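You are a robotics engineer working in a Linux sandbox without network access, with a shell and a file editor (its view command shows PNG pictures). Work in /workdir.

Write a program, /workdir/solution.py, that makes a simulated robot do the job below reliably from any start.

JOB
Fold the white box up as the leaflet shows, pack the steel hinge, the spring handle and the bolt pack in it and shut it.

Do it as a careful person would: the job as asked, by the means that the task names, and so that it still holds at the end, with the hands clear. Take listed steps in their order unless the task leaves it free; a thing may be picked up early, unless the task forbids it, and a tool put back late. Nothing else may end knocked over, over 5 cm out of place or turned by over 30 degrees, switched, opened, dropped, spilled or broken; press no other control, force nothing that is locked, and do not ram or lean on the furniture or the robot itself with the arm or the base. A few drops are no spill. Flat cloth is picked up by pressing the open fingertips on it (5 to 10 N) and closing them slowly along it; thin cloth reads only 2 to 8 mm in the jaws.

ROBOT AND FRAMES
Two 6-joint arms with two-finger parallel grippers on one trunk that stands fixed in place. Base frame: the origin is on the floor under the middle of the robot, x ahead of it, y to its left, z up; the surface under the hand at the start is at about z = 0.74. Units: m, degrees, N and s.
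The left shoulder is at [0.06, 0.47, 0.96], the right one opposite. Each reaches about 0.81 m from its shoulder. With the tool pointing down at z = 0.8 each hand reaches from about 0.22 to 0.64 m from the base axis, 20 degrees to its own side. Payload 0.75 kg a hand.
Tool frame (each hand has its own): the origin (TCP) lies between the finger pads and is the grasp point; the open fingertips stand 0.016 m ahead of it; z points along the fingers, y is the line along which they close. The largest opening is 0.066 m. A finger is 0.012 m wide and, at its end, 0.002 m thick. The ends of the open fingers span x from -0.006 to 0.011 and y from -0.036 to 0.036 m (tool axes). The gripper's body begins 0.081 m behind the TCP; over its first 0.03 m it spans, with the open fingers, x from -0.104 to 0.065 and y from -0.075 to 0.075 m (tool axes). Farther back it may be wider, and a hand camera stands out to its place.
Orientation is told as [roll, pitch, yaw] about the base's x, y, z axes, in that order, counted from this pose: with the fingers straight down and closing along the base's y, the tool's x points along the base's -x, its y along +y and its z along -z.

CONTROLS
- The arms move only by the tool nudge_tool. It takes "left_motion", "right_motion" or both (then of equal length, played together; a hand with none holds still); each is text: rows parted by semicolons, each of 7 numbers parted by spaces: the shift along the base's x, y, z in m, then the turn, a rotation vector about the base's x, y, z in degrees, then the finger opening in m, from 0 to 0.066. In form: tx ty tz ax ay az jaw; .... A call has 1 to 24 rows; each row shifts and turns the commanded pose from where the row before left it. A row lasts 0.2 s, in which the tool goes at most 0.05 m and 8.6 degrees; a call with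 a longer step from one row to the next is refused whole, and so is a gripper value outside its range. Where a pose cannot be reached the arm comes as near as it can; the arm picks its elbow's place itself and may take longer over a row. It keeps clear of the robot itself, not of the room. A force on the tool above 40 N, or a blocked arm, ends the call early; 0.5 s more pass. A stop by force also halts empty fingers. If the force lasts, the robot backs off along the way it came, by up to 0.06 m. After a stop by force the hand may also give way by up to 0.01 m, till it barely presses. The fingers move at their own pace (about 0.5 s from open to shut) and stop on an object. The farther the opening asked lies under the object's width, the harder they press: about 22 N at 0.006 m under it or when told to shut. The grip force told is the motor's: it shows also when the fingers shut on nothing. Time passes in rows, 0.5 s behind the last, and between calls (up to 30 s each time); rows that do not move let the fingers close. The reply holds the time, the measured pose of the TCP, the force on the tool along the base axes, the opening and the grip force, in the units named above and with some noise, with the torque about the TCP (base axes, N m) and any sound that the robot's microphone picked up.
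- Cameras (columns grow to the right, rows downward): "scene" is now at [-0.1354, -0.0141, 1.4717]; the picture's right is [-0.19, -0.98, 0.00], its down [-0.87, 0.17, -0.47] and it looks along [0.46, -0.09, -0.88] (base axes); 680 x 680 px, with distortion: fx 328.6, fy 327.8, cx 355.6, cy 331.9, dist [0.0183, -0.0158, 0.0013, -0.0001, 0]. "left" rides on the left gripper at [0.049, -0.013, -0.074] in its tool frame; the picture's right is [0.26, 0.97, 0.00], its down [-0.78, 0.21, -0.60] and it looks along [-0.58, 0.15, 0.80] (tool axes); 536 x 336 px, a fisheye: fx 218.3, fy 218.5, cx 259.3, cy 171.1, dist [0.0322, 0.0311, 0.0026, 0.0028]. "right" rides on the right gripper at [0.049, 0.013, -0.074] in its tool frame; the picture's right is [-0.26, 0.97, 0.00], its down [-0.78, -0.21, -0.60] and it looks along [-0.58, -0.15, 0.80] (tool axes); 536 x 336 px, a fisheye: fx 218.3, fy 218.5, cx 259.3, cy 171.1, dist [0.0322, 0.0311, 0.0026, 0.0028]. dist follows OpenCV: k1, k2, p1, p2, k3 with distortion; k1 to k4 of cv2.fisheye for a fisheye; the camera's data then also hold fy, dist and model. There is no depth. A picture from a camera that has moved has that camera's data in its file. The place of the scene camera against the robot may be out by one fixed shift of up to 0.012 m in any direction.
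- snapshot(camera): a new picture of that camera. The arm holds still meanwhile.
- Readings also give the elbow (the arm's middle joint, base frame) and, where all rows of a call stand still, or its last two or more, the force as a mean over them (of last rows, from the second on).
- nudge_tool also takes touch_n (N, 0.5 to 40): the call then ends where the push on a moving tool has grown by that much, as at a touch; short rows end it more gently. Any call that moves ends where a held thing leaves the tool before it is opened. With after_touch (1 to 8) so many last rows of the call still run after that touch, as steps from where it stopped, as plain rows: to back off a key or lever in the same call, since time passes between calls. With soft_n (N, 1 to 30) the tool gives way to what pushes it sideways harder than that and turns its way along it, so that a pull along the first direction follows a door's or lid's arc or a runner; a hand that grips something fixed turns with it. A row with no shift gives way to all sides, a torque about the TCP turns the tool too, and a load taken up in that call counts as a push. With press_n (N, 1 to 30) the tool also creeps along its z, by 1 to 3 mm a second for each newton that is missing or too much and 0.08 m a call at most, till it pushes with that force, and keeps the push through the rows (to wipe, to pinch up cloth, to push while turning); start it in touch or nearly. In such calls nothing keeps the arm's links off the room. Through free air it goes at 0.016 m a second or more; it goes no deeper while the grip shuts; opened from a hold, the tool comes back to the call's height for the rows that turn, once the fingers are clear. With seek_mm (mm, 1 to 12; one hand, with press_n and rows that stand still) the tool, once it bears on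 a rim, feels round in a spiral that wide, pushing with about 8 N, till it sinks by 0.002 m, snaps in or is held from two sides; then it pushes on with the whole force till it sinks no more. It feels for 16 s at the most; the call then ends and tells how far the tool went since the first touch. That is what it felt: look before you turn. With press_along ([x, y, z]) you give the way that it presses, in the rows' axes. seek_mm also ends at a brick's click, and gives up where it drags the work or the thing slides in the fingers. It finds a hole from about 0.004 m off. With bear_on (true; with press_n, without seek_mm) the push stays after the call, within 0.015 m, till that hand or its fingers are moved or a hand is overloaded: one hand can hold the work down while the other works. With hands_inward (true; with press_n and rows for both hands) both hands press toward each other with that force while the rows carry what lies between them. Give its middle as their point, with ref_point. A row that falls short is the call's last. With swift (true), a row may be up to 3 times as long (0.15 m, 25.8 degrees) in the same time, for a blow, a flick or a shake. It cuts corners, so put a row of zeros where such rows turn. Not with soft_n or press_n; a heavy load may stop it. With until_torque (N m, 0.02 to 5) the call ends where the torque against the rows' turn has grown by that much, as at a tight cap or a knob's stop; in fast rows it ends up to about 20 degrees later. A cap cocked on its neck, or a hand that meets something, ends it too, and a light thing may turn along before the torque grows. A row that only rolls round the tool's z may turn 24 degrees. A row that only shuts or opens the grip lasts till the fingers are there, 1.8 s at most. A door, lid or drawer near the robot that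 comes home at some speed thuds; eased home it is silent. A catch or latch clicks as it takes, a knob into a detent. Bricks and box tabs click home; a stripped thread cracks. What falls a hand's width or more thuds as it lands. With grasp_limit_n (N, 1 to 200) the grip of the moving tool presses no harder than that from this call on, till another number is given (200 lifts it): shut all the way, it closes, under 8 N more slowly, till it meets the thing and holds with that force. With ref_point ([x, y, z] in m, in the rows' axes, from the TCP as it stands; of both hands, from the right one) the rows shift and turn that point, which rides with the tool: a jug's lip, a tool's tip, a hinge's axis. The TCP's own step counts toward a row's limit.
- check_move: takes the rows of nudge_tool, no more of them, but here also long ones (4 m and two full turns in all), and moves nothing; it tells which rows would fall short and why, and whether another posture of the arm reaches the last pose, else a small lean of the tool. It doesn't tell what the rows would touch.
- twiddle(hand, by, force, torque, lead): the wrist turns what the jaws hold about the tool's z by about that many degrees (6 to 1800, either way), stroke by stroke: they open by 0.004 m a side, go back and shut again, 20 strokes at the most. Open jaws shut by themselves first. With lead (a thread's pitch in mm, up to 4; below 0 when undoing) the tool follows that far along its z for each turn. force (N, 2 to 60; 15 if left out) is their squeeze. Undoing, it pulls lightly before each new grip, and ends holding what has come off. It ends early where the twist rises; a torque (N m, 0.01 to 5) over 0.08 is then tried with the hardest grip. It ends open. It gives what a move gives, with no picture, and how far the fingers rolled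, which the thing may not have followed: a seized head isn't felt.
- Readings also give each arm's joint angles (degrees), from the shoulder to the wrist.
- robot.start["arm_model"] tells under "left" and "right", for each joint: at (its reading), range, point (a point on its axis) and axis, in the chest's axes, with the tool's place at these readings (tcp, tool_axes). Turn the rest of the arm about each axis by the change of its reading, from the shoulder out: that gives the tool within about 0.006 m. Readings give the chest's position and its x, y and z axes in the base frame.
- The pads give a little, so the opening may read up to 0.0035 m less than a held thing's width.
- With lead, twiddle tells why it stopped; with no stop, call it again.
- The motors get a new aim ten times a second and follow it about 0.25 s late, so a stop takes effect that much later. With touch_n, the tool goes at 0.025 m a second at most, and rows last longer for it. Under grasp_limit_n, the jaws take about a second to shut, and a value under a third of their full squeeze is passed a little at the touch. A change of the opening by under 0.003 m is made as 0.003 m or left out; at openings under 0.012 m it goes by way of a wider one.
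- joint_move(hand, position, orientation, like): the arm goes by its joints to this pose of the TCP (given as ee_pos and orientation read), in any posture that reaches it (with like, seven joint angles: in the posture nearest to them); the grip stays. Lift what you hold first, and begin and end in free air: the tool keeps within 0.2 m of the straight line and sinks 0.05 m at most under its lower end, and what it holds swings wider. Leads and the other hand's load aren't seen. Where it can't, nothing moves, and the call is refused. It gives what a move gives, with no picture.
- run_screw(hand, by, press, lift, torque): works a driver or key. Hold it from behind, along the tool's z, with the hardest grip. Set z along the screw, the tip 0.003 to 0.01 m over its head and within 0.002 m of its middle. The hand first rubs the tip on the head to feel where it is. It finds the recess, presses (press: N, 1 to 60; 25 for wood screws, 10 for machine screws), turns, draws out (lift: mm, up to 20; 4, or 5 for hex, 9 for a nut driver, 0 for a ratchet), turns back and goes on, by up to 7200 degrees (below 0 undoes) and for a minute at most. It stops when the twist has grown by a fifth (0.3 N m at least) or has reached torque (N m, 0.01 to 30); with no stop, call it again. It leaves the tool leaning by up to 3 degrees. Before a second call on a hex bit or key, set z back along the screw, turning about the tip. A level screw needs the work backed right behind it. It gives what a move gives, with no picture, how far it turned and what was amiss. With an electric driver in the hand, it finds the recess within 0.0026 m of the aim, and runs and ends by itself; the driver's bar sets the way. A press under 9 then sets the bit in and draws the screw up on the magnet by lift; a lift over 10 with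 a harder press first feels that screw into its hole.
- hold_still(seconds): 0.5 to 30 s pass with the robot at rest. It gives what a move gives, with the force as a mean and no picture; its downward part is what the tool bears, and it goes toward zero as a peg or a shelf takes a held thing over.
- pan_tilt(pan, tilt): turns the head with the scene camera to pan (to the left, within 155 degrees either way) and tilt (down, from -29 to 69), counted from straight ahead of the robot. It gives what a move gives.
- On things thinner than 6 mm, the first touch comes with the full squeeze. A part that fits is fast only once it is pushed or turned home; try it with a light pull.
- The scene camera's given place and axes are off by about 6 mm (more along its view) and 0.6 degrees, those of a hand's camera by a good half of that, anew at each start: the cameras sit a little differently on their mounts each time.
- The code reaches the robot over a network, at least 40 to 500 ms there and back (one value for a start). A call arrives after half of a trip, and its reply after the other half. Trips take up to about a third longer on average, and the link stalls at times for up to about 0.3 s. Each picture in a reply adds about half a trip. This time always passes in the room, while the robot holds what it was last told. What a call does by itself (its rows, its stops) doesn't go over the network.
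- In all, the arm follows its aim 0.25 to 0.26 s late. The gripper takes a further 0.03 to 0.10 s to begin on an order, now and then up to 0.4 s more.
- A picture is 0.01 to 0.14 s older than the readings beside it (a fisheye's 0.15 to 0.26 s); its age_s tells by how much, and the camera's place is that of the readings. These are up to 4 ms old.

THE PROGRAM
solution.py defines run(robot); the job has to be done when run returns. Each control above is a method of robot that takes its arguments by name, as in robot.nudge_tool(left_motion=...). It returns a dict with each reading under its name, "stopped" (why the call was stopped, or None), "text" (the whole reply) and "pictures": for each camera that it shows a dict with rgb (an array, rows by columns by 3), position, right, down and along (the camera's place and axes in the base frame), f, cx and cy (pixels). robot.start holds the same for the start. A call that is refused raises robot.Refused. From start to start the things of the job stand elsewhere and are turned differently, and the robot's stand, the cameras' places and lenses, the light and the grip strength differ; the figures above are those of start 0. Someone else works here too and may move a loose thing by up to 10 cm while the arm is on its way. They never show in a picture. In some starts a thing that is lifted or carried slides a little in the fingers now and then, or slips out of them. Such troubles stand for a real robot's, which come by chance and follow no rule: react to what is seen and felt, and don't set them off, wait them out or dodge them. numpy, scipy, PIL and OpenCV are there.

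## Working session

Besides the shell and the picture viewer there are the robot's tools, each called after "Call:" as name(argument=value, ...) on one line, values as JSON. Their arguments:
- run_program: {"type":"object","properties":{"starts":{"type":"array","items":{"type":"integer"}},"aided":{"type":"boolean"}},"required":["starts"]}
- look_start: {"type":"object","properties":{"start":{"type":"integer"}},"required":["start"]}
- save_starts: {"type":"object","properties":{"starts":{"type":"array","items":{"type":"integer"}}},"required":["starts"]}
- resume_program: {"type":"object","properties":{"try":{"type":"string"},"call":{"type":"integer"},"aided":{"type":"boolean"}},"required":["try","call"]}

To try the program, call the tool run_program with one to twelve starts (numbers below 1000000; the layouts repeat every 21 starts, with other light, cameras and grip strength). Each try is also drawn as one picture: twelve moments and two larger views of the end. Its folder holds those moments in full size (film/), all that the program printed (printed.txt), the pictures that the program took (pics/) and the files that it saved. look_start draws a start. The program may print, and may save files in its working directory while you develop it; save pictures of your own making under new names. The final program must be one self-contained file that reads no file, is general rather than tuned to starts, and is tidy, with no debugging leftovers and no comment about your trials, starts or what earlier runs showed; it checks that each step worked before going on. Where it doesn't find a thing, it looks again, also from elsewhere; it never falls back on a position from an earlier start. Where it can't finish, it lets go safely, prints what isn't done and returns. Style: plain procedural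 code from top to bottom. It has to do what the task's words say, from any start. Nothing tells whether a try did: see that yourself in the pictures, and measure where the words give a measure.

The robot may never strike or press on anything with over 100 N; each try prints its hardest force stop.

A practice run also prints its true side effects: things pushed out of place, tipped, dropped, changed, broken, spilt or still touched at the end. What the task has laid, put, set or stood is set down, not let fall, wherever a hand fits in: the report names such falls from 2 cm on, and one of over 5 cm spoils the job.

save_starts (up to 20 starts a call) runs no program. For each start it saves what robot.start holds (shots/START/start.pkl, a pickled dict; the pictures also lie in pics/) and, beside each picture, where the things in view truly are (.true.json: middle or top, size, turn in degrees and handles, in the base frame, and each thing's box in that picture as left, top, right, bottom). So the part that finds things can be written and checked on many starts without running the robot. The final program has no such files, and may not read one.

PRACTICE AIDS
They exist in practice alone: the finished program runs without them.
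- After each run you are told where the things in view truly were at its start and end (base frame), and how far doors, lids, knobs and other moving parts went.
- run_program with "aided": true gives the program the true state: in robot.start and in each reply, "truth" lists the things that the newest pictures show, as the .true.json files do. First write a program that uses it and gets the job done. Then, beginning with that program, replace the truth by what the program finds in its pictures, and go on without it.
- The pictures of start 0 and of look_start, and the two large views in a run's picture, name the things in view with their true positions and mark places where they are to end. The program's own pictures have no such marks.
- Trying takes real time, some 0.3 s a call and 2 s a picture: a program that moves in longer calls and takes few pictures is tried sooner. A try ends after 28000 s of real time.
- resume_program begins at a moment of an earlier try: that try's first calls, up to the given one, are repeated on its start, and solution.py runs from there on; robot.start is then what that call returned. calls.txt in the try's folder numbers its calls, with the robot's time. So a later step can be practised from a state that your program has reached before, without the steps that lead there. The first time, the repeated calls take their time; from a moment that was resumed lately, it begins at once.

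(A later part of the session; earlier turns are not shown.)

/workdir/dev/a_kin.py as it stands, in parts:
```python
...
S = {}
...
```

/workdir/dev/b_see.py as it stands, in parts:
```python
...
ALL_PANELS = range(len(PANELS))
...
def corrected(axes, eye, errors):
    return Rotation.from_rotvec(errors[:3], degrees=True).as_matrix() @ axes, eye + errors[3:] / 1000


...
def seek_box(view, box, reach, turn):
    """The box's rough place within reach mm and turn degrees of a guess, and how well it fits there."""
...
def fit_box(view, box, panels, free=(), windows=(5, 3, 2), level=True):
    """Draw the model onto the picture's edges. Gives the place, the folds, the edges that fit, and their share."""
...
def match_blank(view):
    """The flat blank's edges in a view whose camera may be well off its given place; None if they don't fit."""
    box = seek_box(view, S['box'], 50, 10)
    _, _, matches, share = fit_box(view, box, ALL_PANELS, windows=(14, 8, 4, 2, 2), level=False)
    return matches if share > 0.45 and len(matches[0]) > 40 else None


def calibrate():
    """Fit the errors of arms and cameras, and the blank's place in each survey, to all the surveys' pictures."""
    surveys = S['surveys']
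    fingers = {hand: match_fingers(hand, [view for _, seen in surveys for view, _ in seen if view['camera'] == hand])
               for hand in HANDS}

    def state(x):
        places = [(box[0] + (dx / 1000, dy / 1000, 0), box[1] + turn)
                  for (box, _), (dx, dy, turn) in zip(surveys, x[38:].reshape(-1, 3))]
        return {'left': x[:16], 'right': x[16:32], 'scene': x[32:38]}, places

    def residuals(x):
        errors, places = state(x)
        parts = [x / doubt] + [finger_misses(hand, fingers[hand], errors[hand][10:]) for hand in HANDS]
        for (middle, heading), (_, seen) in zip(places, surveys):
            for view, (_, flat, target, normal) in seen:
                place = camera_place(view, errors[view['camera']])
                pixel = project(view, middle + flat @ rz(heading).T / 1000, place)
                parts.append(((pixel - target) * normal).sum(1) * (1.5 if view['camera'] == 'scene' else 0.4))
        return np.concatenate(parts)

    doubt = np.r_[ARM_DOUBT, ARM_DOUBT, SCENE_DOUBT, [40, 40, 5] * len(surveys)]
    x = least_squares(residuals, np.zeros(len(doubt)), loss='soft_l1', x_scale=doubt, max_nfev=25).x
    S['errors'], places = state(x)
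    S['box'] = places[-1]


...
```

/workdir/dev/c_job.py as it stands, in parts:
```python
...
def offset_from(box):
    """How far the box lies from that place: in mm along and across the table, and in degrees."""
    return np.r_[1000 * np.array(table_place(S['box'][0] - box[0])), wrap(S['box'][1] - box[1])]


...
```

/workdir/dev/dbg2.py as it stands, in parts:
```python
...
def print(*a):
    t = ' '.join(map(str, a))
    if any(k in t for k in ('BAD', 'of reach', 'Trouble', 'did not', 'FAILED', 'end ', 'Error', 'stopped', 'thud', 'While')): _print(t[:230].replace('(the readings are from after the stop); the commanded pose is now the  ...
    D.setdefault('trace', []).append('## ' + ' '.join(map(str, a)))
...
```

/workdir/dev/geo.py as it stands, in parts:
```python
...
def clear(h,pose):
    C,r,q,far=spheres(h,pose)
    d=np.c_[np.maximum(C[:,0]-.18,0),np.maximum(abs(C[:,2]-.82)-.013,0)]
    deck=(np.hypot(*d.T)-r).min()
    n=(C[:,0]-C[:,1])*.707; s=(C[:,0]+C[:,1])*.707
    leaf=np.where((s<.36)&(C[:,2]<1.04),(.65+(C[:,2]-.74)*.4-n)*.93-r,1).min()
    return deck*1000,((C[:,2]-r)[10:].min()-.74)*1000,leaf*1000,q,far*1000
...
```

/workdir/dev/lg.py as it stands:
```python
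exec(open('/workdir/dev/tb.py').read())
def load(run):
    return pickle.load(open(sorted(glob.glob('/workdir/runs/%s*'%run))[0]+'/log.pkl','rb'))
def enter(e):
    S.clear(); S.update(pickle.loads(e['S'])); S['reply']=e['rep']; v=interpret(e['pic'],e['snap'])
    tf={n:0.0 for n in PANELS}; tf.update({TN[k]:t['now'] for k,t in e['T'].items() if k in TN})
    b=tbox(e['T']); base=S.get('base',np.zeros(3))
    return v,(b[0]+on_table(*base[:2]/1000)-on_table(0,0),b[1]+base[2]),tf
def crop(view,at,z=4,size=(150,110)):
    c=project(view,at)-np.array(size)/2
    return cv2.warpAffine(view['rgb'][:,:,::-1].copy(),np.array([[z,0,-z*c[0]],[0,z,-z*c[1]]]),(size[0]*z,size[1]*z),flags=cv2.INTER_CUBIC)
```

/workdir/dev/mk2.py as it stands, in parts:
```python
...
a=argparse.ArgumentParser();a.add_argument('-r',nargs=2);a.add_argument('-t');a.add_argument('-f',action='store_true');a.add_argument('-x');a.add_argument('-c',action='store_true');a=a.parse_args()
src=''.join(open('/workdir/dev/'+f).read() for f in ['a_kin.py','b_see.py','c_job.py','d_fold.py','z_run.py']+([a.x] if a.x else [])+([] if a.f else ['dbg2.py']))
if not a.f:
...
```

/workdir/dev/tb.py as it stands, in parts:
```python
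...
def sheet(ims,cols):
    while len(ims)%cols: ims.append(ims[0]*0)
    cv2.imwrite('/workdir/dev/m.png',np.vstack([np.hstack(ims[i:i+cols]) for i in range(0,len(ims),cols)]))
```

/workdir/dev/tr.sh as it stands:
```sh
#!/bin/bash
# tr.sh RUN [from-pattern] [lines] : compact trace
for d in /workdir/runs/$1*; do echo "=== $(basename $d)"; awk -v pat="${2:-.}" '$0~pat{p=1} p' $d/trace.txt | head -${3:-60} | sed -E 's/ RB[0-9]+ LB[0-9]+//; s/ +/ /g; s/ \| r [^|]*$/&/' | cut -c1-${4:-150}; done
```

View /workdir/dev/m.png

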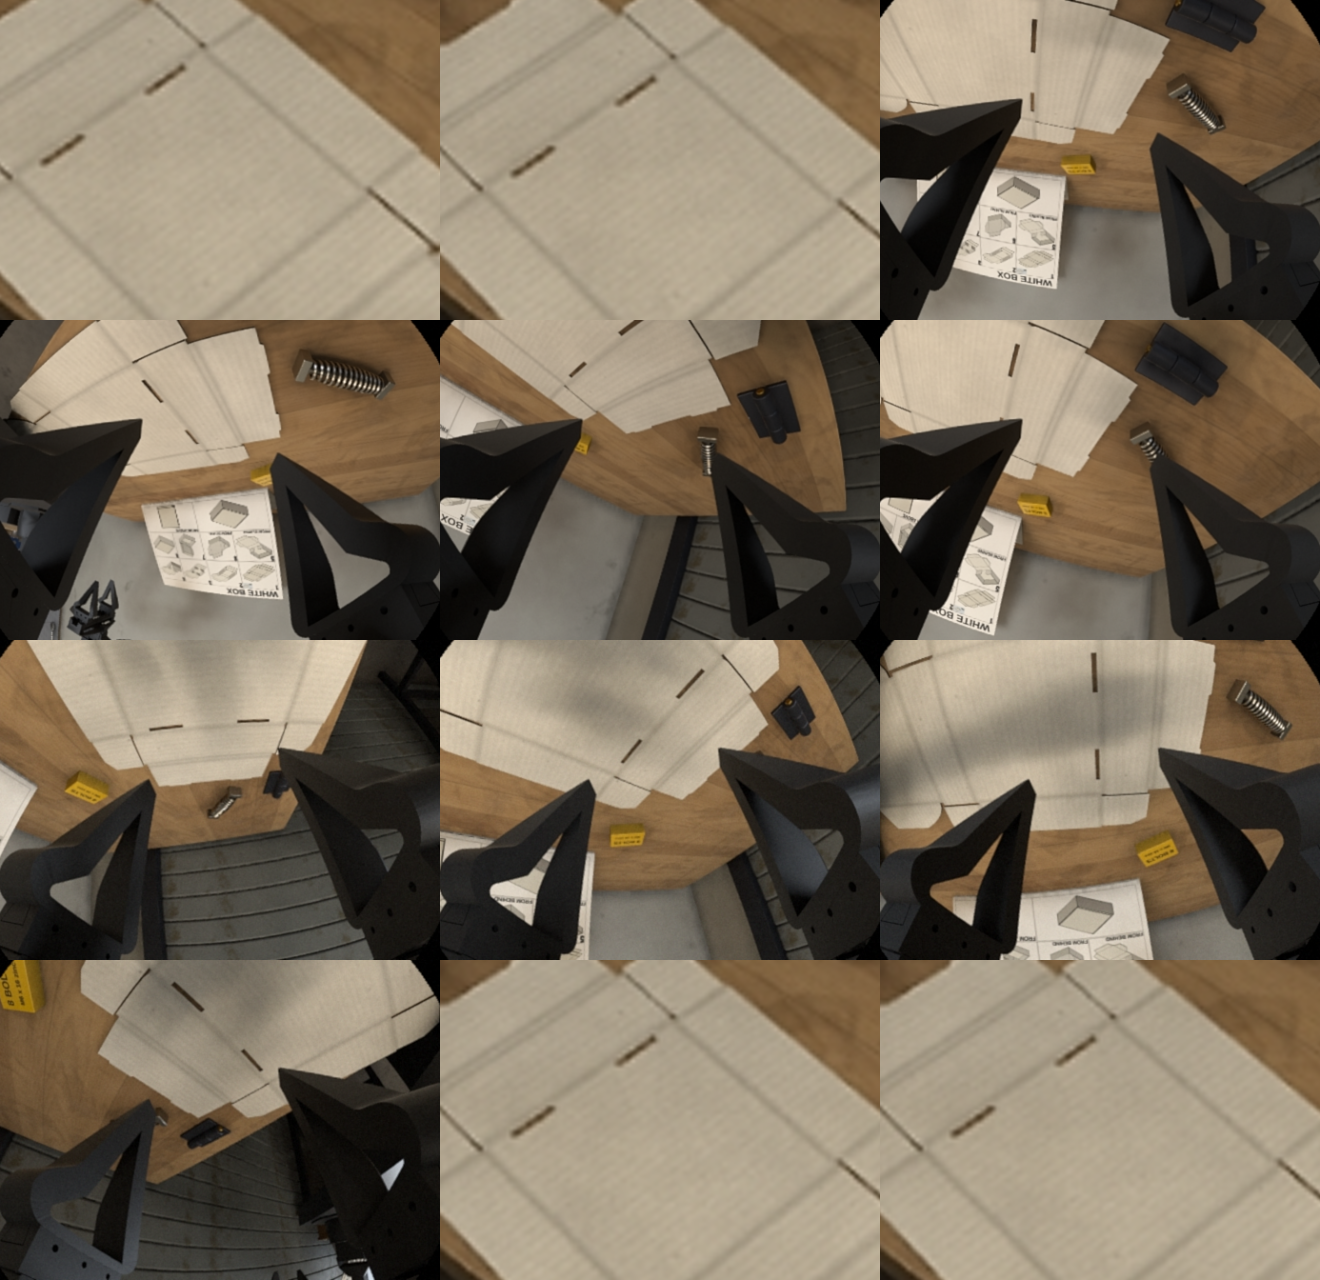

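```bash
cd /workdir/dev; cat > t24.py <<'EOF'
exec(open('lg.py').read())
L=load(sys.argv[1]); ims=[]
for e in L[1:11]:
    v,b,tf=enter(e)
    box = seek_box(v, S['box'], 50, 10)
    _, _, matches, share = fit_box(v, box, ALL_PANELS, windows=(14, 8, 4, 2, 2), level=False)
    print(e['n'],e['snap'],S['wood'].get(e['snap']),offset_from(box),'share %.2f n %d'%(share,len(matches[0])))
    if e['snap']!='scene':
        im=v['rgb'][:,:,::-1].copy(); im[v['card']]=im[v['card']]*[0.5,1,0.5]; im[~v['clear']]=[80,0,0]; ims.append(im[:,37:499])
sheet(ims,4)
EOF
python3 t24.py 070_start111
```

```text
5 scene [117.2   90.06  58.9 ] [-5.66 -2.83  0.  ] share 0.99 n 128
8 left [124.46  94.66  63.16] [ 16.97 -59.4  -10.  ] share 0.42 n 44
11 left [124.46  94.66  63.16] [  8.49 -62.23 -10.  ] share 0.34 n 56
14 left [124.46  94.66  63.16] [ 11.31 -36.77 -10.  ] share 0.86 n 88
17 left [124.46  94.66  63.16] [ -2.83 -56.57  -7.5 ] share 0.20 n 22
21 right [134.1  103.48  69.95] [-16.97  -8.49  -2.5 ] share 0.97 n 101
24 right [134.1  103.48  69.95] [-2.83  0.    0.  ] share 0.88 n 92
27 right [134.1  103.48  69.95] [ 5.66 -2.83  2.5 ] share 0.93 n 86
30 right [134.1  103.48  69.95] [-2.83  5.66  0.  ] share 0.88 n 83
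32 scene [117.2   90.06  58.9 ] [-5.66 -2.83  0.  ] share 0.99 n 128
```

View /workdir/dev/m.png

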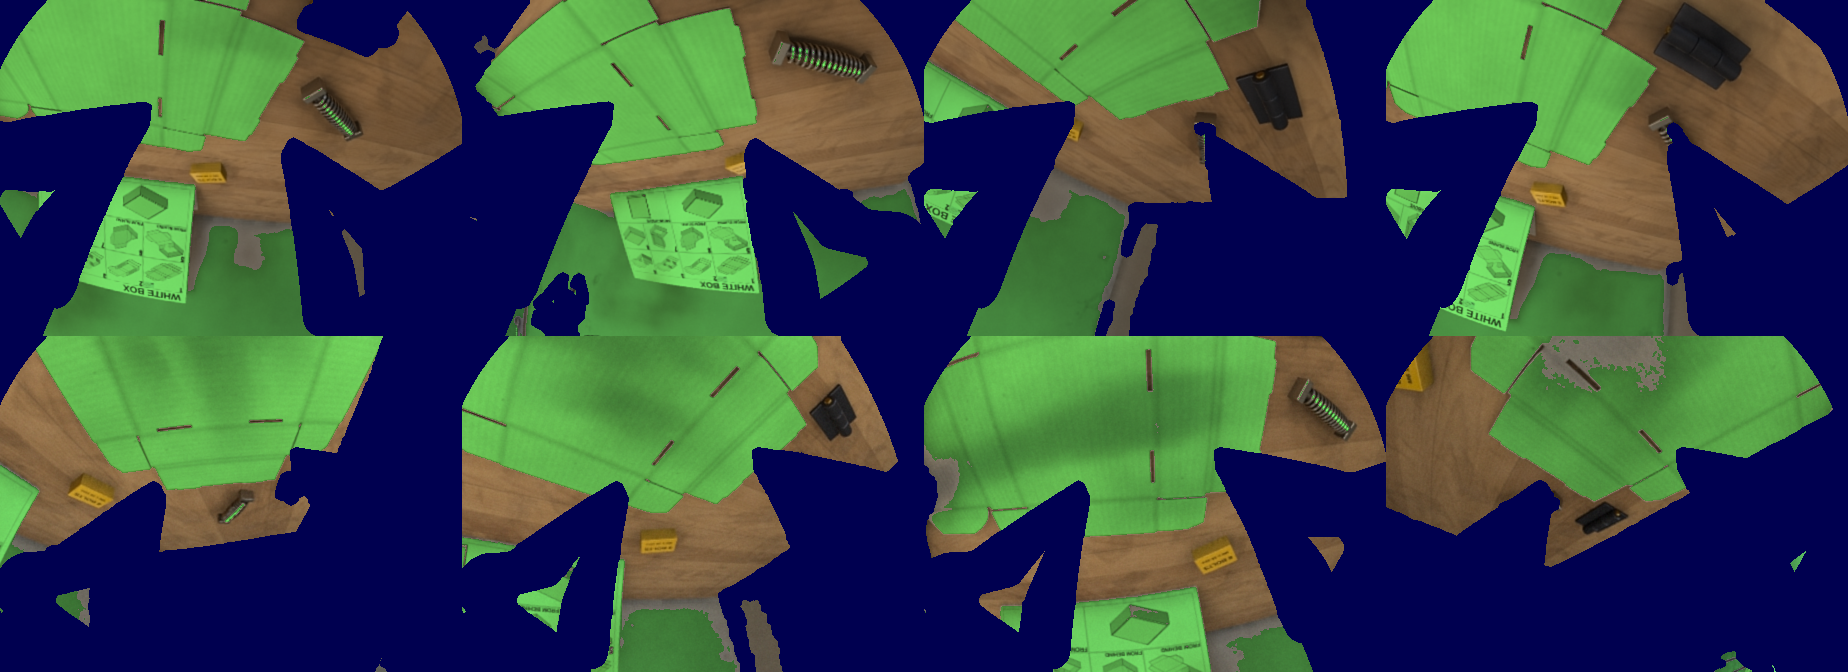

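```bash
cd /workdir/dev; cat > t25.py <<'EOF'
exec(open('lg.py').read())
def variants(v):
    out=[]
    for reach,turn,win in ((50,10,(14,8,4,2,2)),(90,20,(14,8,4,2,2)),(90,20,(28,20,14,10,8,4,2,2))):
        box = seek_box(v, S['box'], reach, turn)
        _, _, matches, share = fit_box(v, box, ALL_PANELS, windows=win, level=False)
        out.append(share*(len(matches[0])>40))
    return out,offset_from(box)
for run in sorted(glob.glob('/workdir/runs/070_*'))+sorted(glob.glob('/workdir/runs/069_*')):
    L=load(run.split('/')[-1]); R=[];O=[]
    for e in L[:11]:
        if e['snap']=='scene' or e['step']!='first_survey': continue
        v,b,tf=enter(e); r,o=variants(v); R.append(r); O.append(o)
    print(run.split('/')[-1],' | '.join(' '.join('%2.0f'%min(99,100*x) for x in c) for c in np.array(R).T),np.abs(O).max(0))
EOF
time python3 t25.py
```

```text
070_start111 42 34 86  0 97 88 93 88 |  0 28  0  0 97 88 93 88 | 92 29 85  0 97 88 93 88 [16.97 65.05 20.  ]
070_start133 99 89 92 90 97 86 97 93 | 99 89 92 90 97 86 97 93 | 99 89 92 90 97 86 97 93 [14.14 16.97  5.  ]
070_start157 95 90 95 87 98 96 34 91 | 95 90 95 87 98 96 34 91 | 97 88 95 87 98 96 34 91 [16.97 22.63 10.  ]
070_start180 99 83 89 80 99 95 98 92 | 99 83 89 80 99 95 98 92 | 99 83 89 80 99 95 98 93 [19.8   8.49  5.  ]
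070_start21 97 90 89 85 99 91 97 86 | 97 90 33 85 99 91 97 86 | 97 90 89 85 99 91 97 86 [16.97 19.8  15.  ]
070_start43 92 83 66 90 99 92 97 96 | 92 83 33 90 99 92 97 96 | 92 83 89 90 99 92 97 96 [36.77 28.28 12.5 ]
070_start65 94 89 88 91 96 95 99 89 | 94 89 88 91 96 95 99 89 | 94 86 88 91 96 95 99 89 [39.6 19.8  7.5]
070_start87 88 94 91 96 99 95 98 97 | 88 94 91 96 99 95 98 97 | 88 94 91 96 99 95 98 97 [16.97 39.6   7.5 ]
069_start11 87 94  0 97 99 95 94 92 | 87 31  0 97 99 86 94 92 | 88 27 88 97 99 95 94 92 [39.6  33.94 20.  ]
069_start18 99 88 90 81 98 90 99 85 | 99 31 34 82 98 90 99 85 | 99 89 90 81 98 90 99 84 [19.8 39.6 17.5]
069_start4 81 93 94 87 96 97 85 86 | 81 93 94 87 96 97 85 86 | 81 93 94 87 96 97 85 86 [14.14 11.31  5.  ]
069_start8 88 94 97 91 99 97 80 89 | 88 94 97 91 99 97 80 89 | 88 94 97 91 99 97 82 89 [11.31  8.49  5.  ]
real	0m47.205s
user	0m46.035s
sys	0m0.702s
```

```bash
cd /workdir/dev; python3 - <<'EOF'
s=open('b_see.py').read()
old=s[s.index("    box = seek_box(view, S['box'], 50, 10)"):s.index("def calibrate")]
new='''    for tilt in sorted(product((0, -5, 5), repeat=2), key=np.linalg.norm):
        tilted = dict(view, place=corrected(*view['place'], np.r_[tilt, 0, 0, 0, 0]))
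        box = seek_box(tilted, S['box'], 50, 10)
        _, _, matches, share = fit_box(tilted, box, ALL_PANELS, windows=(22, 14, 8, 4, 2, 2), level=False)
        if share > 0.6 and len(matches[0]) > 40:
            return matches
    return None


'''
s=s.replace(old,new); open('b_see.py','w').write(s)
EOF
cat > t25.py <<'EOF'
exec(open('lg.py').read())
_f=fit_box; N=[]
def fit_box(*a,**k):
    r=_f(*a,**k); N.append(r[3]); return r
for run in sorted(glob.glob('/workdir/runs/070_*'))+sorted(glob.glob('/workdir/runs/069_*')):
    L=load(run.split('/')[-1]); R=[]
    for e in (L[:11] if '111' in run else L):
        if e['snap']=='scene' or 'survey' not in e['step']: continue
        v,b,tf=enter(e); N.clear(); m=match_blank(v); R.append('%2.0f%s'%(min(99,100*N[-1]),'' if len(N)==1 else '(%d%s)'%(len(N),'' if m else 'X')))
    print(run.split('/')[-1],' '.join(R))
EOF
time python3 t25.py; grep -h 'cal views' ../runs/070*/trace.txt
```

```text
070_start111 92 83(4) 87 84(2) 97 88 93 88
070_start133 99 89 92 90 97 86 97 93 99 97 99 86 98 99 95 82 97 98 99 96
070_start157 97 88 95 87 98 96 93(2) 91 99 96 95 90 98 94 95 97 99 95 97 98
070_start180 99 83 89 80 99 95 98 92 99 95 95 86 98 98 95(3) 84 99 99 95 95
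070_start21 97 90 89 85 99 91 97 87 99 95 95 86 95 92 98 86 98 98 91 93
070_start43 92 83 89 90 99 92 97 96 99 93 97 88 97 96 98 97 99 99 97 95
070_start65 94 86 88 91 96 95 99 89 99 96 99 88 97 88 78 87 95 97 94 96
070_start87 88 94 91 96 99 95 98 97 99 96 99 88 97 86 90 85 99 98 97 94
069_start11 87 94 85(2) 97 99 95 94 92 99 94 95 88 97 98 98 82 97 95 97 97
069_start18 99 89 90 82 98 90 99 84 99 95 96 89 97 98 94 87 97 95 89 93
069_start4 81 93 94 87 96 97 85 86 99 87 82 91 92 97 96 97 94 99 92 91
069_start8 88 94 97 91 99 97 81 89 99 93 92 86 94 93 95 99 99 99 95 95
##     cal views [9] base -0.0,0.8,-0.3 edge 0.000
##     cal views [9, 13] base -0.1,1.9,-0.6 edge 0.194
##     cal views [8] base 2.8,-0.5,-1.0 edge 0.000
##     cal views [8, 13] base 3.6,1.5,-0.2 edge 0.194
##     cal views [9] base -2.7,-2.0,-0.1 edge 0.000
##     cal views [9, 13] base -0.7,-0.3,-0.1 edge 0.192
##     cal views [9] base -2.0,-2.9,-0.2 edge 0.000
##     cal views [9, 13] base -2.8,-3.3,0.1 edge 0.188
##     cal views [9] base -0.7,-0.4,-0.4 edge 0.000
##     cal views [9, 13] base 1.2,-0.3,0.5 edge 0.194
##     cal views [9] base -1.8,-0.6,-0.5 edge 0.000
##     cal views [9, 13] base -0.4,4.5,-0.8 edge 0.200
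##     cal views [9] base 2.8,3.2,-0.3 edge 0.000
##     cal views [9, 13] base 2.5,3.9,-0.0 edge 0.196
real	0m37.135s
user	0m36.276s
sys	0m0.530s
```

```bash
cd /workdir/dev; for r in 070_start21 070_start157; do ./tr.sh $r '== roll_front' 30 200 | sed -E 's/RS[0-9]+ LS[0-9]+ RF[0-9]+ LF[0-9]+ //' | awk '/FW[5-9]/ && !/\| r /' | tail -17 | cut -c1-90; done;  ./tr.sh 070_start133 '^318' 45 200 | sed -E 's/RS[0-9]+ LS[0-9]+ RF[0-9]+ LF[0-9]+ //' | cut -c1-120
```

```text
267 s293 n257 a75 FW84 WT61 IW2 | l 68,8,63 e 8,-10,2 F 2,-3,-5 j58 L-44
268 s293 n257 a75 FW88 WT62 IW3 | l 66,10,61 e 6,-9,6 F 2,-0,-1 j55 L-38
269 s293 n257 a75 FW90 WT70 IW6 | l 62,11,56 e 2,-9,9 F 1,2,2 j55 L-28
270 s293 n257 a76 FW86 WT85 IW9 | l 64,12,47 e 1,-8,7 F 3,4,4 j52 L-20
271 s293 n257 a76 FW88 WT96 IW9 | l 64,13,41 e -2,-7,8 F 2,4,4 j49 L-14
272 s293 n257 a76 FW88 WT95 IW23 | l 67,13,36 e -5,-7,9 F 3,4,6 j44 L-7
273 s293 n257 a76 FW88 WT97 IW38 | l 69,15,29 e -8,-4,8 F 2,4,4 j36 L-1
274 s293 n257 a76 FW89 WT98 IW50 | l 73,14,24 e -9,-3,7 F 1,6,5 j31 L3
275 s296 n262 a74 TILT1 FW91 WT75 IW92 | l 78,4,24 e 0,-4,6 F 7,8,6 j18 L10
276 s297 n264 a73 TILT1 FW90 WT80 IW100 | l 83,1,25 e 5,-7,8 F 12,12,8 j15 L18
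277 s297 n264 a73 FW90 WT80 IW99 | l 76,4,22 e -2,-4,5 F 3,4,2 j34 L18
278 s297 n264 a73 FW90 WT81 IW98 | l 76,7,113 e -2,-1,3 F -5,-7,-3 j50 L-10
## 282 look s -0,-0,-0 | s296 n264 a73 FW90 WT81 IW98
## 282 front [90, 80, 100] | s296 n264 a73 FW90 WT81 IW98
## 283 look s 1,-1,0 BW~0 LID~0 | s296 n264 a73 FW90 WT81 IW98
284 s296 n264 a73 FW90 WT81 IW98 | l 76,-12,85 e -2,-2,5 F 2,5,2 j40 L-0
286 s296 n264 a73 FW90 WT81 IW98 | l 76,-12,17 e -2,-1,5 F -1,-1,2 j40 L-0
268 s284 n261 a76 FW87 WT63 IW3 | l 65,9,61 e 5,-10,6 F 2,-1,-2 j55 L-38
269 s284 n261 a76 FW89 WT71 IW6 | l 63,10,55 e 2,-11,9 F 2,2,2 j55 L-28
270 s284 n261 a76 FW86 WT86 IW9 | l 64,13,47 e 0,-8,7 F 2,3,4 j52 L-21
271 s284 n261 a76 FW87 WT90 IW13 | l 64,13,43 e -3,-7,10 F 3,3,6 j49 L-14
272 s284 n261 a76 FW88 WT81 IW37 | l 66,13,37 e -6,-6,10 F 3,4,8 j45 L-7
273 s284 n260 a76 FW88 WT90 IW49 | l 71,14,29 e -7,-4,8 F 1,3,5 j36 L-1
274 s284 n260 a76 FW88 WT90 IW62 | l 74,15,23 e -7,-2,6 F 2,5,4 j32 L3
275 s286 n263 a75 FW91 WT86 IW77 | l 76,7,22 e -2,-1,4 F 3,4,5 j22 L10
276 s287 n264 a74 TILT2 FW91 WT83 IW81 BW2 | l 78,4,24 e -0,-4,7 F 10,9,9 j26 L18
277 s287 n267 a74 FW90 WT70 IW110 | l 86,1,21 e 8,-7,4 F 12,10,6 j21 L26
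278 s288 n268 a73 FW90 WT71 IW109 | l 81,5,21 e 3,-3,3 F -1,-3,-0 j9 L2
279 s288 n269 a73 FW90 WT79 IW102 | l 82,4,20 e 4,-4,3 F 11,10,7 j11 L10
280 s288 n270 a73 TILT1 FW90 WT80 IW101 | l 84,3,21 e 6,-5,4 F 13,12,6 j16 L18
281 s288 n270 a73 FW90 WT80 IW99 | l 77,6,19 e -1,-2,2 F 5,5,2 j34 L18
282 s288 n270 a73 FW90 WT80 IW99 | l 77,6,113 e -1,-2,3 F -4,-6,-2 j50 L-10
## 286 look s -1,-0,0 | s286 n269 a73 FW90 WT80 IW99
## 286 front [90, 80, 100] | s286 n269 a73 FW90 WT80 IW99
=== 070_start133
318 s280 n259 a78 FW65 WT59 IW42 | l 87,4,70 e 8,-8,5 F 10,9,13 j59 L-47
319 s281 n258 a78 FW88 WT52 IW40 | l 67,6,66 e 4,-10,5 F 5,3,4 j60 L-46
320 s281 n258 a78 FW88 WT52 IW40 | l 67,9,62 e 5,-10,3 F 0,-6,-4 j57 L-44
321 s281 n258 a78 FW86 WT52 IW40 | l 67,13,56 e 4,-7,1 F 3,-0,-4 j54 L-38
322 s281 n258 a78 FW84 WT52 IW40 | l 66,13,52 e 3,-6,3 F 4,3,-0 j54 L-28
323 s281 n258 a78 FW85 WT54 IW46 | l 64,12,47 e 1,-6,4 F 4,5,3 j54 L-20
324 s281 n258 a78 FW86 WT57 IW56 | l 65,13,40 e -2,-5,5 F 4,4,3 j50 L-13
325 s281 n258 a78 FW87 WT59 IW67 | l 68,13,34 e -3,-5,7 F 4,4,4 j44 L-7
326 s281 n257 a78 FW88 WT62 IW78 | l 70,13,27 e -5,-3,6 F 2,3,3 j38 L-1
327 s281 n257 a78 FW88 WT75 IW76 | l 74,14,23 e -6,-2,6 F 4,5,5 j30 L3
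328 s284 n264 a76 TILT1 FW90 WT70 IW110 | l 82,3,23 e 4,-5,5 F 8,7,6 j10 L10
## !! 329 ['heard: click, click']
329 s285 n265 a75 TILT1 FW90 WT80 IW101 | l 84,2,23 e 6,-6,6 F 9,6,8 j15 L18
330 s285 n265 a76 FW90 WT80 IW100 | l 77,6,20 e -1,-2,3 F 6,6,2 j34 L18
331 s285 n265 a76 FW90 WT80 IW99 | l 77,8,112 e -1,0,2 F -5,-7,-2 j50 L-10
332 s283 n264 a76 FW90 WT80 IW99 | r -56,-3,74 e -3,-0,-12 F 1,-1,-4 j0 L28
334 s283 n264 a76 FW90 WT80 IW99 | l 273,141,227 e -1,-0,7 F 0,-2,1 j66 L-4 | r -412,-6,244 e -2,2,4 F 2,-3,1 j66 L8
## 335 look s -1,-1,0 | s283 n264 a76 FW90 WT80 IW99
## 335 front [90, 80, 100] | s283 n264 a76 FW90 WT80 IW99
## == raise_back_wall 335
## 336 look s 1,-1,0 BW~0 LID~0 | s283 n264 a76 FW90 WT80 IW99
337 s283 n264 a76 FW90 WT80 IW99 | l 75,-12,81 e -3,-1,1 F 5,5,1 j40 L-0
339 s283 n264 a76 FW90 WT80 IW99 | l 75,-11,14 e -3,-1,2 F -1,-1,2 j40 L-0
340 s281 n266 a76 FW90 WT81 IW100 | l 75,-12,14 e -3,-2,2 F -1,-1,7 j8 L-0
341 s281 n266 a76 FW90 WT81 IW100 | r -376,-38,89 e -1,2,-1 F 1,-2,2 j0 L44
342 s281 n266 a76 FW90 WT81 IW100 | r -362,-41,19 e -2,-1,-0 F -1,3,4 j0 L44
343 s284 n265 a76 TILT11 FW90 WT81 IW100 | l 78,-13,14 e -2,-2,2 F -3,-6,-1 j8 L-11
344 s284 n266 a76 TILT11 FW90 WT81 IW100 | r -307,-41,18 e -2,-1,-2 F -1,2,3 j0 L44
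345 s285 n268 a76 TILT1 FW90 WT82 IW99 LID14 FL3 | l 77,-15,14 e -1,-5,4 F 5,5,5 j8 L-0 | r -286,-43,95 e -3,-2,2 F -1,0
346 s285 n268 a76 FW90 WT82 IW99 LID22 | r -67,-41,198 e -3,-1,-4 F -5,4,0 j0 L44
347 s284 n269 a76 FW90 WT82 IW99 LID28 | r -15,-41,183 e -3,-1,-5 F -7,5,0 j0 L44
349 s285 n269 a76 FW90 WT82 IW99 BW43 LID28 | r -303,-39,199 e -3,1,-1 F 1,-1,-4 j0 L35
350 s285 n269 a76 FW90 WT82 IW99 BW43 LID28 | r -413,-13,243 e -1,1,3 F 1,-3,2 j66 L8
## 351 look s -0,-0,1 BW~40 LID~16 | s285 n269 a76 FW90 WT82 IW99 BW43 LID28
## == crease_wings 351
## 352 look s 0,-1,1 BW~40 LID~16 RW~0 LW~0 | s284 n270 a76 FW90 WT82 IW99 BW43 LID28
353 s284 n270 a76 FW90 WT82 IW99 BW43 LID28 | r -246,-108,214 e -2,2,-2 F -3,4,-1 j60 L26
354 s284 n270 a76 FW90 WT82 IW99 BW43 LID12 | r -186,-109,127 e -2,1,-2 F -5,4,0 j60 L25
355 s284 n270 a76 FW90 WT82 IW99 BW43 LID20 | r -182,-109,128 e 3,0,-0 F -0,-0,2 j2 L26
356 s284 n272 a77 FW90 WT82 IW99 BW43 LID13 LW111 FL-19 | r -145,-75,151 e -3,-4,-2 F 5,-6,-2 j2 L26
358 s281 n270 a76 FW90 WT82 IW99 BW43 LID22 LW61 FL-8 | r -161,-93,141 e 3,3,2 F 8,-5,2 j2 L27
359 s281 n270 a76 FW90 WT82 IW99 BW43 LID11 LW61 FL-8 | r -164,-95,140 e -1,1,1 F 3,-4,-1 j25 L26
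360 s281 n270 a76 FW90 WT82 IW99 BW43 LID11 LW61 FL-8 | r -225,-95,225 e -3,1,-1 F 0,1,-5 j25 L26
361 s281 n270 a76 FW90 WT82 IW99 BW43 LID11 LW61 FL-8 | r -245,108,218 e -2,-2,2 F 4,-2,2 j60 L27
362 s281 n270 a76 FW90 WT82 IW99 BW43 LID11 LW61 FL-8 | r -187,110,128 e -2,0,-1 F -4,1,0 j60 L26
```

```bash
cd /workdir/dev; ./tr.sh 070_start133 '== crease_flap' 64 200 | sed -E 's/RS[0-9]+ LS[0-9]+ RF[0-9]+ LF[0-9]+ //; s/FW[0-9]+ WT[0-9]+ IW[0-9]+//; s/LW[0-9]+ RW[0-9]+//' | cut -c1-110
```

```text
=== 070_start133
## == crease_flap 370
## 371 look s 0,-1,1 BW~40 LID~8 FL~0 | s281 n271 a76  BW39 LID11  FL-13
372 s281 n271 a76  BW39 LID11  FL-13 | r -274,-20,203 e 0,0,-1 F -1,5,0 j60 L38
373 s281 n271 a76  BW39 LID11  FL-13 | r -238,-2,162 e -2,-2,-0 F 0,-1,2 j60 L39
374 s281 n271 a76  BW39 LID12  | r -237,-2,161 e -1,-2,-2 F 0,-2,3 j2 L39
375 s280 n270 a76  BW39 LID11  FL95 | r -269,0,83 e -1,0,-1 F -3,2,0 j2 L-26
377 s280 n270 a76  BW39 LID13  FL54 | r -222,-1,165 e -1,-1,-2 F 1,-1,-4 j2 L-12
378 s280 n270 a76  BW39 LID13  FL54 | r -221,-0,167 e -0,-0,-0 F -1,1,-4 j30 L-12
379 s280 n270 a76  BW39 LID11  FL54 | r -209,-16,210 e 1,1,-2 F -6,5,-2 j30 L-12
380 s280 n270 a76  BW39 LID11  FL54 | l 77,-12,14 e -6,-5,4 F -2,-2,0 j30 L-1
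381 s280 n270 a76  BW39 LID11  FL54 | l 76,-11,90 e -2,-1,0 F -1,0,-4 j30 L-0
382 s280 n270 a76  BW39 LID11  FL54 | l 269,159,227 e -4,-1,7 F -1,-5,1 j66 L-4 | r -406,-4,245 e 1,2,5 F 2,-3
## 383 look s 0,-1,0 BW~24 LID~8 FL~56 | s280 n270 a76  BW39 LID11  FL54
## == pack 383
## 384 look s 1,-1,0 BW~20 LID~12 | s280 n270 a76  BW39 LID11  FL54
385 s280 n270 a76  BW22 LID11  FL54 | r -197,-244,116 e -3,2,-5 F -7,9,-2 j66 L-0
388 s280 n270 a76  BW22 LID11  FL54 | r -199,-239,6 e -3,2,-5 F -0,0,2 j48 L-0
389 s280 n270 a76  BW22 LID11  FL54 | r -199,-239,-0 e -3,2,-11 F -1,-1,2 j48 L-0
390 s280 n270 a76  BW22 LID11  FL54 | r -199,-239,-1 e -3,2,-12 F -2,3,5 j23 L-0
391 s280 n270 a76  BW22 LID11  FL54 | r -200,-237,15 e -4,4,-16 F 1,-1,-5 j23 L-1
393 s280 n270 a76  BW22 LID11  FL54 | r -199,-239,68 e -3,2,-8 F 3,-4,-4 j23 L-1
394 s280 n270 a76  BW22 LID11  FL54 | r -35,6,67 e -1,2,-9 F 5,-2,-4 j23 L-1
395 s280 n270 a76  BW22 LID11  FL54 | r -36,7,9 e -2,3,-5 F 1,-0,1 j23 L-0
396 s280 n270 a76  BW22 LID11  FL54 | r -36,7,4 e -2,3,-10 F -0,1,3 j23 L-0
397 s280 n270 a76  BW22 LID11  FL54 | r -37,7,1 e -3,3,-13 F -6,2,2 j33 L-1
398 s280 n270 a76  BW22 LID11  FL54 | r -36,5,122 e -2,1,-12 F -0,-0,-4 j33 L-1
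400 s280 n270 a76  BW22 LID11  FL54 | r -407,-9,245 e -0,1,4 F 4,-2,2 j66 L8
## 400 carry spring handle right (0, (0, 0)) to 251,289 was off -6,0
## 401 look s 0,-1,0 BW~24 LID~8 | s280 n270 a76  BW22 LID11  FL54
402 s280 n270 a76  BW22 LID11  FL54 | r -126,-237,114 e -2,-0,-6 F -6,6,0 j66 L11
405 s280 n270 a76  BW22 LID11  FL54 | r -103,-255,14 e 0,2,-2 F -8,8,5 j42 L13
406 s280 n270 a76  BW22 LID11  FL54 | r -103,-256,14 e 0,2,-2 F -7,9,5 j42 L13
407 s280 n270 a76  BW22 LID11  FL54 | r -102,-256,14 e 1,1,-2 F -1,2,3 j17 L14
408 s280 n270 a76  BW22 LID11  FL54 | r -107,-252,21 e -3,5,-14 F 5,-5,-6 j17 L12
410 s280 n270 a76  BW22 LID11  FL54 | r -107,-253,66 e -4,4,-15 F 0,-1,-6 j17 L12
411 s243 n189 a86  BW22 LID11  FL54 | r 23,-32,67 e -5,3,-14 F 6,-2,-5 j17 L18
412 s243 n189 a86  BW22 LID11  FL54 | r 25,-35,14 e -3,-0,-5 F -6,1,6 j17 L19
413 s243 n189 a86  BW22 LID11  FL54 | r 25,-35,14 e -3,-0,-5 F -1,0,4 j17 L19
414 s240 n186 a86  BW21 LID11  FL54 | r 25,-35,14 e -3,-0,-5 F 2,-1,2 j27 L19
415 s239 n185 a86  BW21 LID11  FL54 | r 15,-34,133 e 0,1,-4 F 1,-0,-4 j27 L19
417 s239 n185 a86  BW21 LID11  FL54 | r -408,-12,242 e -2,-0,2 F 2,-3,1 j66 L8
## 417 carry steel hinge right (0, (20, 20)) to 316,291 was off -2,-2
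## 418 look s -0,-2,0 BW~28 LID~0 | s239 n185 a86  BW21 LID11  FL54
419 s239 n185 a86  BW21 LID11  FL54 | l 25,-152,114 e 2,-1,1 F 6,10,-1 j66 L-26
422 s239 n185 a86  BW21 LID11  FL54 | l -21,-128,18 e -1,-2,0 F 6,8,3 j52 L-27
423 s239 n185 a86  BW21 LID11  FL54 | l -21,-129,12 e -1,-2,-6 F 5,7,3 j52 L-27
424 s239 n185 a86  BW21 LID11  FL54 | l -24,-129,13 e -3,-3,-5 F 6,6,4 j17 L-28
425 s239 n185 a86  BW21 LID11  FL54 | l -20,-127,23 e 0,-1,-14 F -8,-11,-8 j17 L-27
427 s239 n185 a86  BW21 LID11  FL54 | l -19,-127,82 e 1,-0,-8 F -3,-2,-7 j17 L-26
429 s239 n185 a86  BW21 LID11  FL54 | l 28,-36,84 e 0,-1,-5 F -7,-6,-4 j17 L20
430 s239 n185 a86  BW21 LID11  FL54 | l 27,-36,18 e -1,-1,-1 F -1,-0,-1 j17 L20
431 s239 n185 a86  BW21 LID11  FL54 | l 27,-37,15 e -1,-2,-4 F -1,1,9 j17 L20
432 s239 n185 a86  BW21 LID11  FL54 | l 27,-37,15 e -1,-2,-4 F -4,-2,0 j27 L20
433 s239 n185 a86  BW21 LID11  FL54 | l 14,-35,128 e -0,-0,-8 F -0,-1,-4 j27 L20
435 s239 n185 a86  BW21 LID11  FL54 | l 269,19,227 e -2,-1,7 F -2,-5,1 j66 L-5
## 435 carry steel hinge left (160, (32, 20)) to 277,198 was off -0,-1
## Trouble while trying to pack: the bolt pack is out of reach
438 s239 n185 a86  BW21 LID11  FL54 | l 270,19,224 e -2,-1,4 F 0,0,3 j66 L-5
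440 s239 n185 a86  BW21 LID11  FL54 | r -428,-31,238 e -1,1,-2 F -1,3,-1 j66 L5
## Trouble while trying to pack: the bolt pack is out of reach
443 s239 n185 a86  BW21 LID11  FL54 | l 271,18,223 e -0,-2,3 F -1,-1,2 j66 L-5
445 s239 n185 a86  BW21 LID11  FL54 | r -427,-31,238 e -0,1,-2 F -0,1,2 j66 L6
## Trouble while trying to pack: the bolt pack is out of reach
448 s239 n185 a86  BW21 LID11  FL54 | l 272,18,224 e 0,-2,4 F 0,-0,1 j66 L-5
```

```bash
cd /workdir/dev; ./tr.sh 070_start65 '== clear_the' 60 110 | sed -n '8,50p'; for s in 87 21 133 157; do grep -E 'look' ../runs/070_start$s/trace.txt | grep -oE 'RB[0-9]+ LB[0-9]+' | uniq | tr '\n' ';'; echo; done
```

```text
 44 s62 n306 a47 | r 344,-53,43 e -4,1,-13 F 7,1,-5 j23 L38
 45 s62 n306 a47 | r 146,-272,46 e -4,-1,-7 F 7,-2,-5 j23 L21
 46 s62 n306 a47 | r 144,-270,8 e -6,1,-7 F -5,2,3 j23 L21
 47 s62 n306 a47 | r 145,-271,5 e -5,1,-9 F -4,2,3 j23 L21
 48 s62 n306 a47 | r 146,-270,5 e -5,1,-9 F -0,-0,1 j33 L21
 49 s62 n306 a47 | r 134,-265,123 e -1,-0,-8 F 1,0,-4 j33 L22
 51 s62 n306 a47 | r -128,-179,243 e -0,0,3 F 3,-2,1 j66 L14
## 51 carry spring handle right (0, (40, 24)) to 210,570 was off -5,-2
 53 s62 n306 a47 | l 302,18,125 e -1,-1,1 F 1,13,-1 j66 L8
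 56 s62 n306 a47 | l 312,17,16 e -1,-2,1 F 1,-1,2 j42 L8
 57 s62 n306 a47 | l 312,17,9 e -1,-2,-6 F -0,-0,1 j42 L8
 58 s62 n306 a47 | l 313,17,8 e -1,-2,-6 F 0,-2,5 j17 L8
 59 s62 n306 a47 | l 312,20,24 e -1,1,-10 F 0,-2,-6 j17 L8
 61 s62 n306 a47 | l 312,20,34 e -1,1,-6 F -1,-5,-6 j17 L8
## !! 62 ['stopped in row 16 (left hand): the held thing left the tool; the commanded pose is now the measured
 63 s62 n306 a47 | l 513,4,47 e 1,-2,8 F 0,-1,-3 j0 L2
 63 s62 n306 a47 | l 513,4,47 e 1,-2,8 F 0,-1,-3 j0 L2
 64 s62 n306 a47 | l 514,4,49 e 2,-3,10 F 3,-10,-3 j26 L3
 65 s62 n306 a47 | l 514,5,172 e 3,-7,13 F 1,-1,-3 j26 L3
 67 s62 n306 a47 | l 381,300,228 e 1,-3,8 F 1,-5,1 j66 L2
## 67 carry steel hinge left (0, (8, 8)) to 570,280 was off -21,-14
 69 s62 n306 a47 | l 479,17,124 e -1,0,1 F -2,9,-2 j66 L4
 72 s62 n306 a47 | l 485,2,16 e 1,-3,2 F -2,10,2 j42 L4
 73 s62 n306 a47 | l 486,0,11 e 2,-4,-4 F -1,3,2 j42 L4
 74 s62 n306 a47 | l 486,1,10 e 2,-4,-5 F -3,11,3 j17 L4
 75 s62 n306 a47 | l 485,6,20 e 0,1,-14 F 1,-2,-6 j17 L4
 77 s62 n306 a47 | l 483,7,32 e -1,2,-7 F 4,-13,-6 j17 L4
 78 s62 n306 a47 | l 514,7,37 e 2,1,-2 F -4,10,-1 j17 L2
 79 s62 n306 a47 | l 514,7,12 e 2,0,-2 F 1,-1,0 j17 L2
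 80 s62 n306 a47 | l 514,6,10 e 1,-1,-4 F -2,5,6 j17 L2
 81 s62 n306 a47 | l 513,7,7 e 1,0,-8 F -3,9,2 j27 L2
 82 s62 n306 a47 | l 511,12,126 e 1,-0,-8 F -0,-1,-3 j27 L2
 84 s62 n306 a47 | l 382,300,228 e 2,-3,8 F 1,-4,1 j66 L2
## 84 carry steel hinge left (180, (8, 8)) to 570,280 was off -6,12
 86 s62 n306 a47 | r 231,-134,116 e -0,1,-5 F -10,1,-0 j66 L11
 89 s62 n306 a47 | r 252,-125,8 e -1,-1,-5 F -10,1,1 j66 L11
 90 s62 n306 a47 | r 253,-125,1 e 0,-1,-12 F -9,1,4 j66 L11
 91 s62 n306 a47 | r 254,-125,1 e 1,-0,-12 F -7,1,2 j39 L11
 92 s62 n306 a47 | r 252,-125,18 e -1,-1,-15 F 7,-1,-4 j39 L11
 94 s62 n306 a47 | r 248,-124,27 e -5,-0,-11 F 10,-1,-4 j39 L10
 95 s62 n306 a47 | r 236,-255,32 e -3,-2,-6 F -11,3,1 j39 L11
 96 s62 n306 a47 | r 235,-255,5 e -4,-2,-8 F -2,0,1 j39 L11
 97 s62 n306 a47 | r 236,-255,2 e -3,-2,-11 F -8,2,6 j39 L11
RB85 LB83;RB85 LB82;RB85 LB83;RB84 LB83;RB85 LB83;
RB84 LB85;RB84 LB84;RB86 LB86;RB86 LB85;RB84 LB85;RB90 LB90;
RB85 LB83;RB84 LB83;RB84 LB82;RB84 LB83;RB85 LB85;RB85 LB83;
RB85 LB85;RB85 LB84;RB84 LB85;RB85 LB85;RB90 LB85;
```

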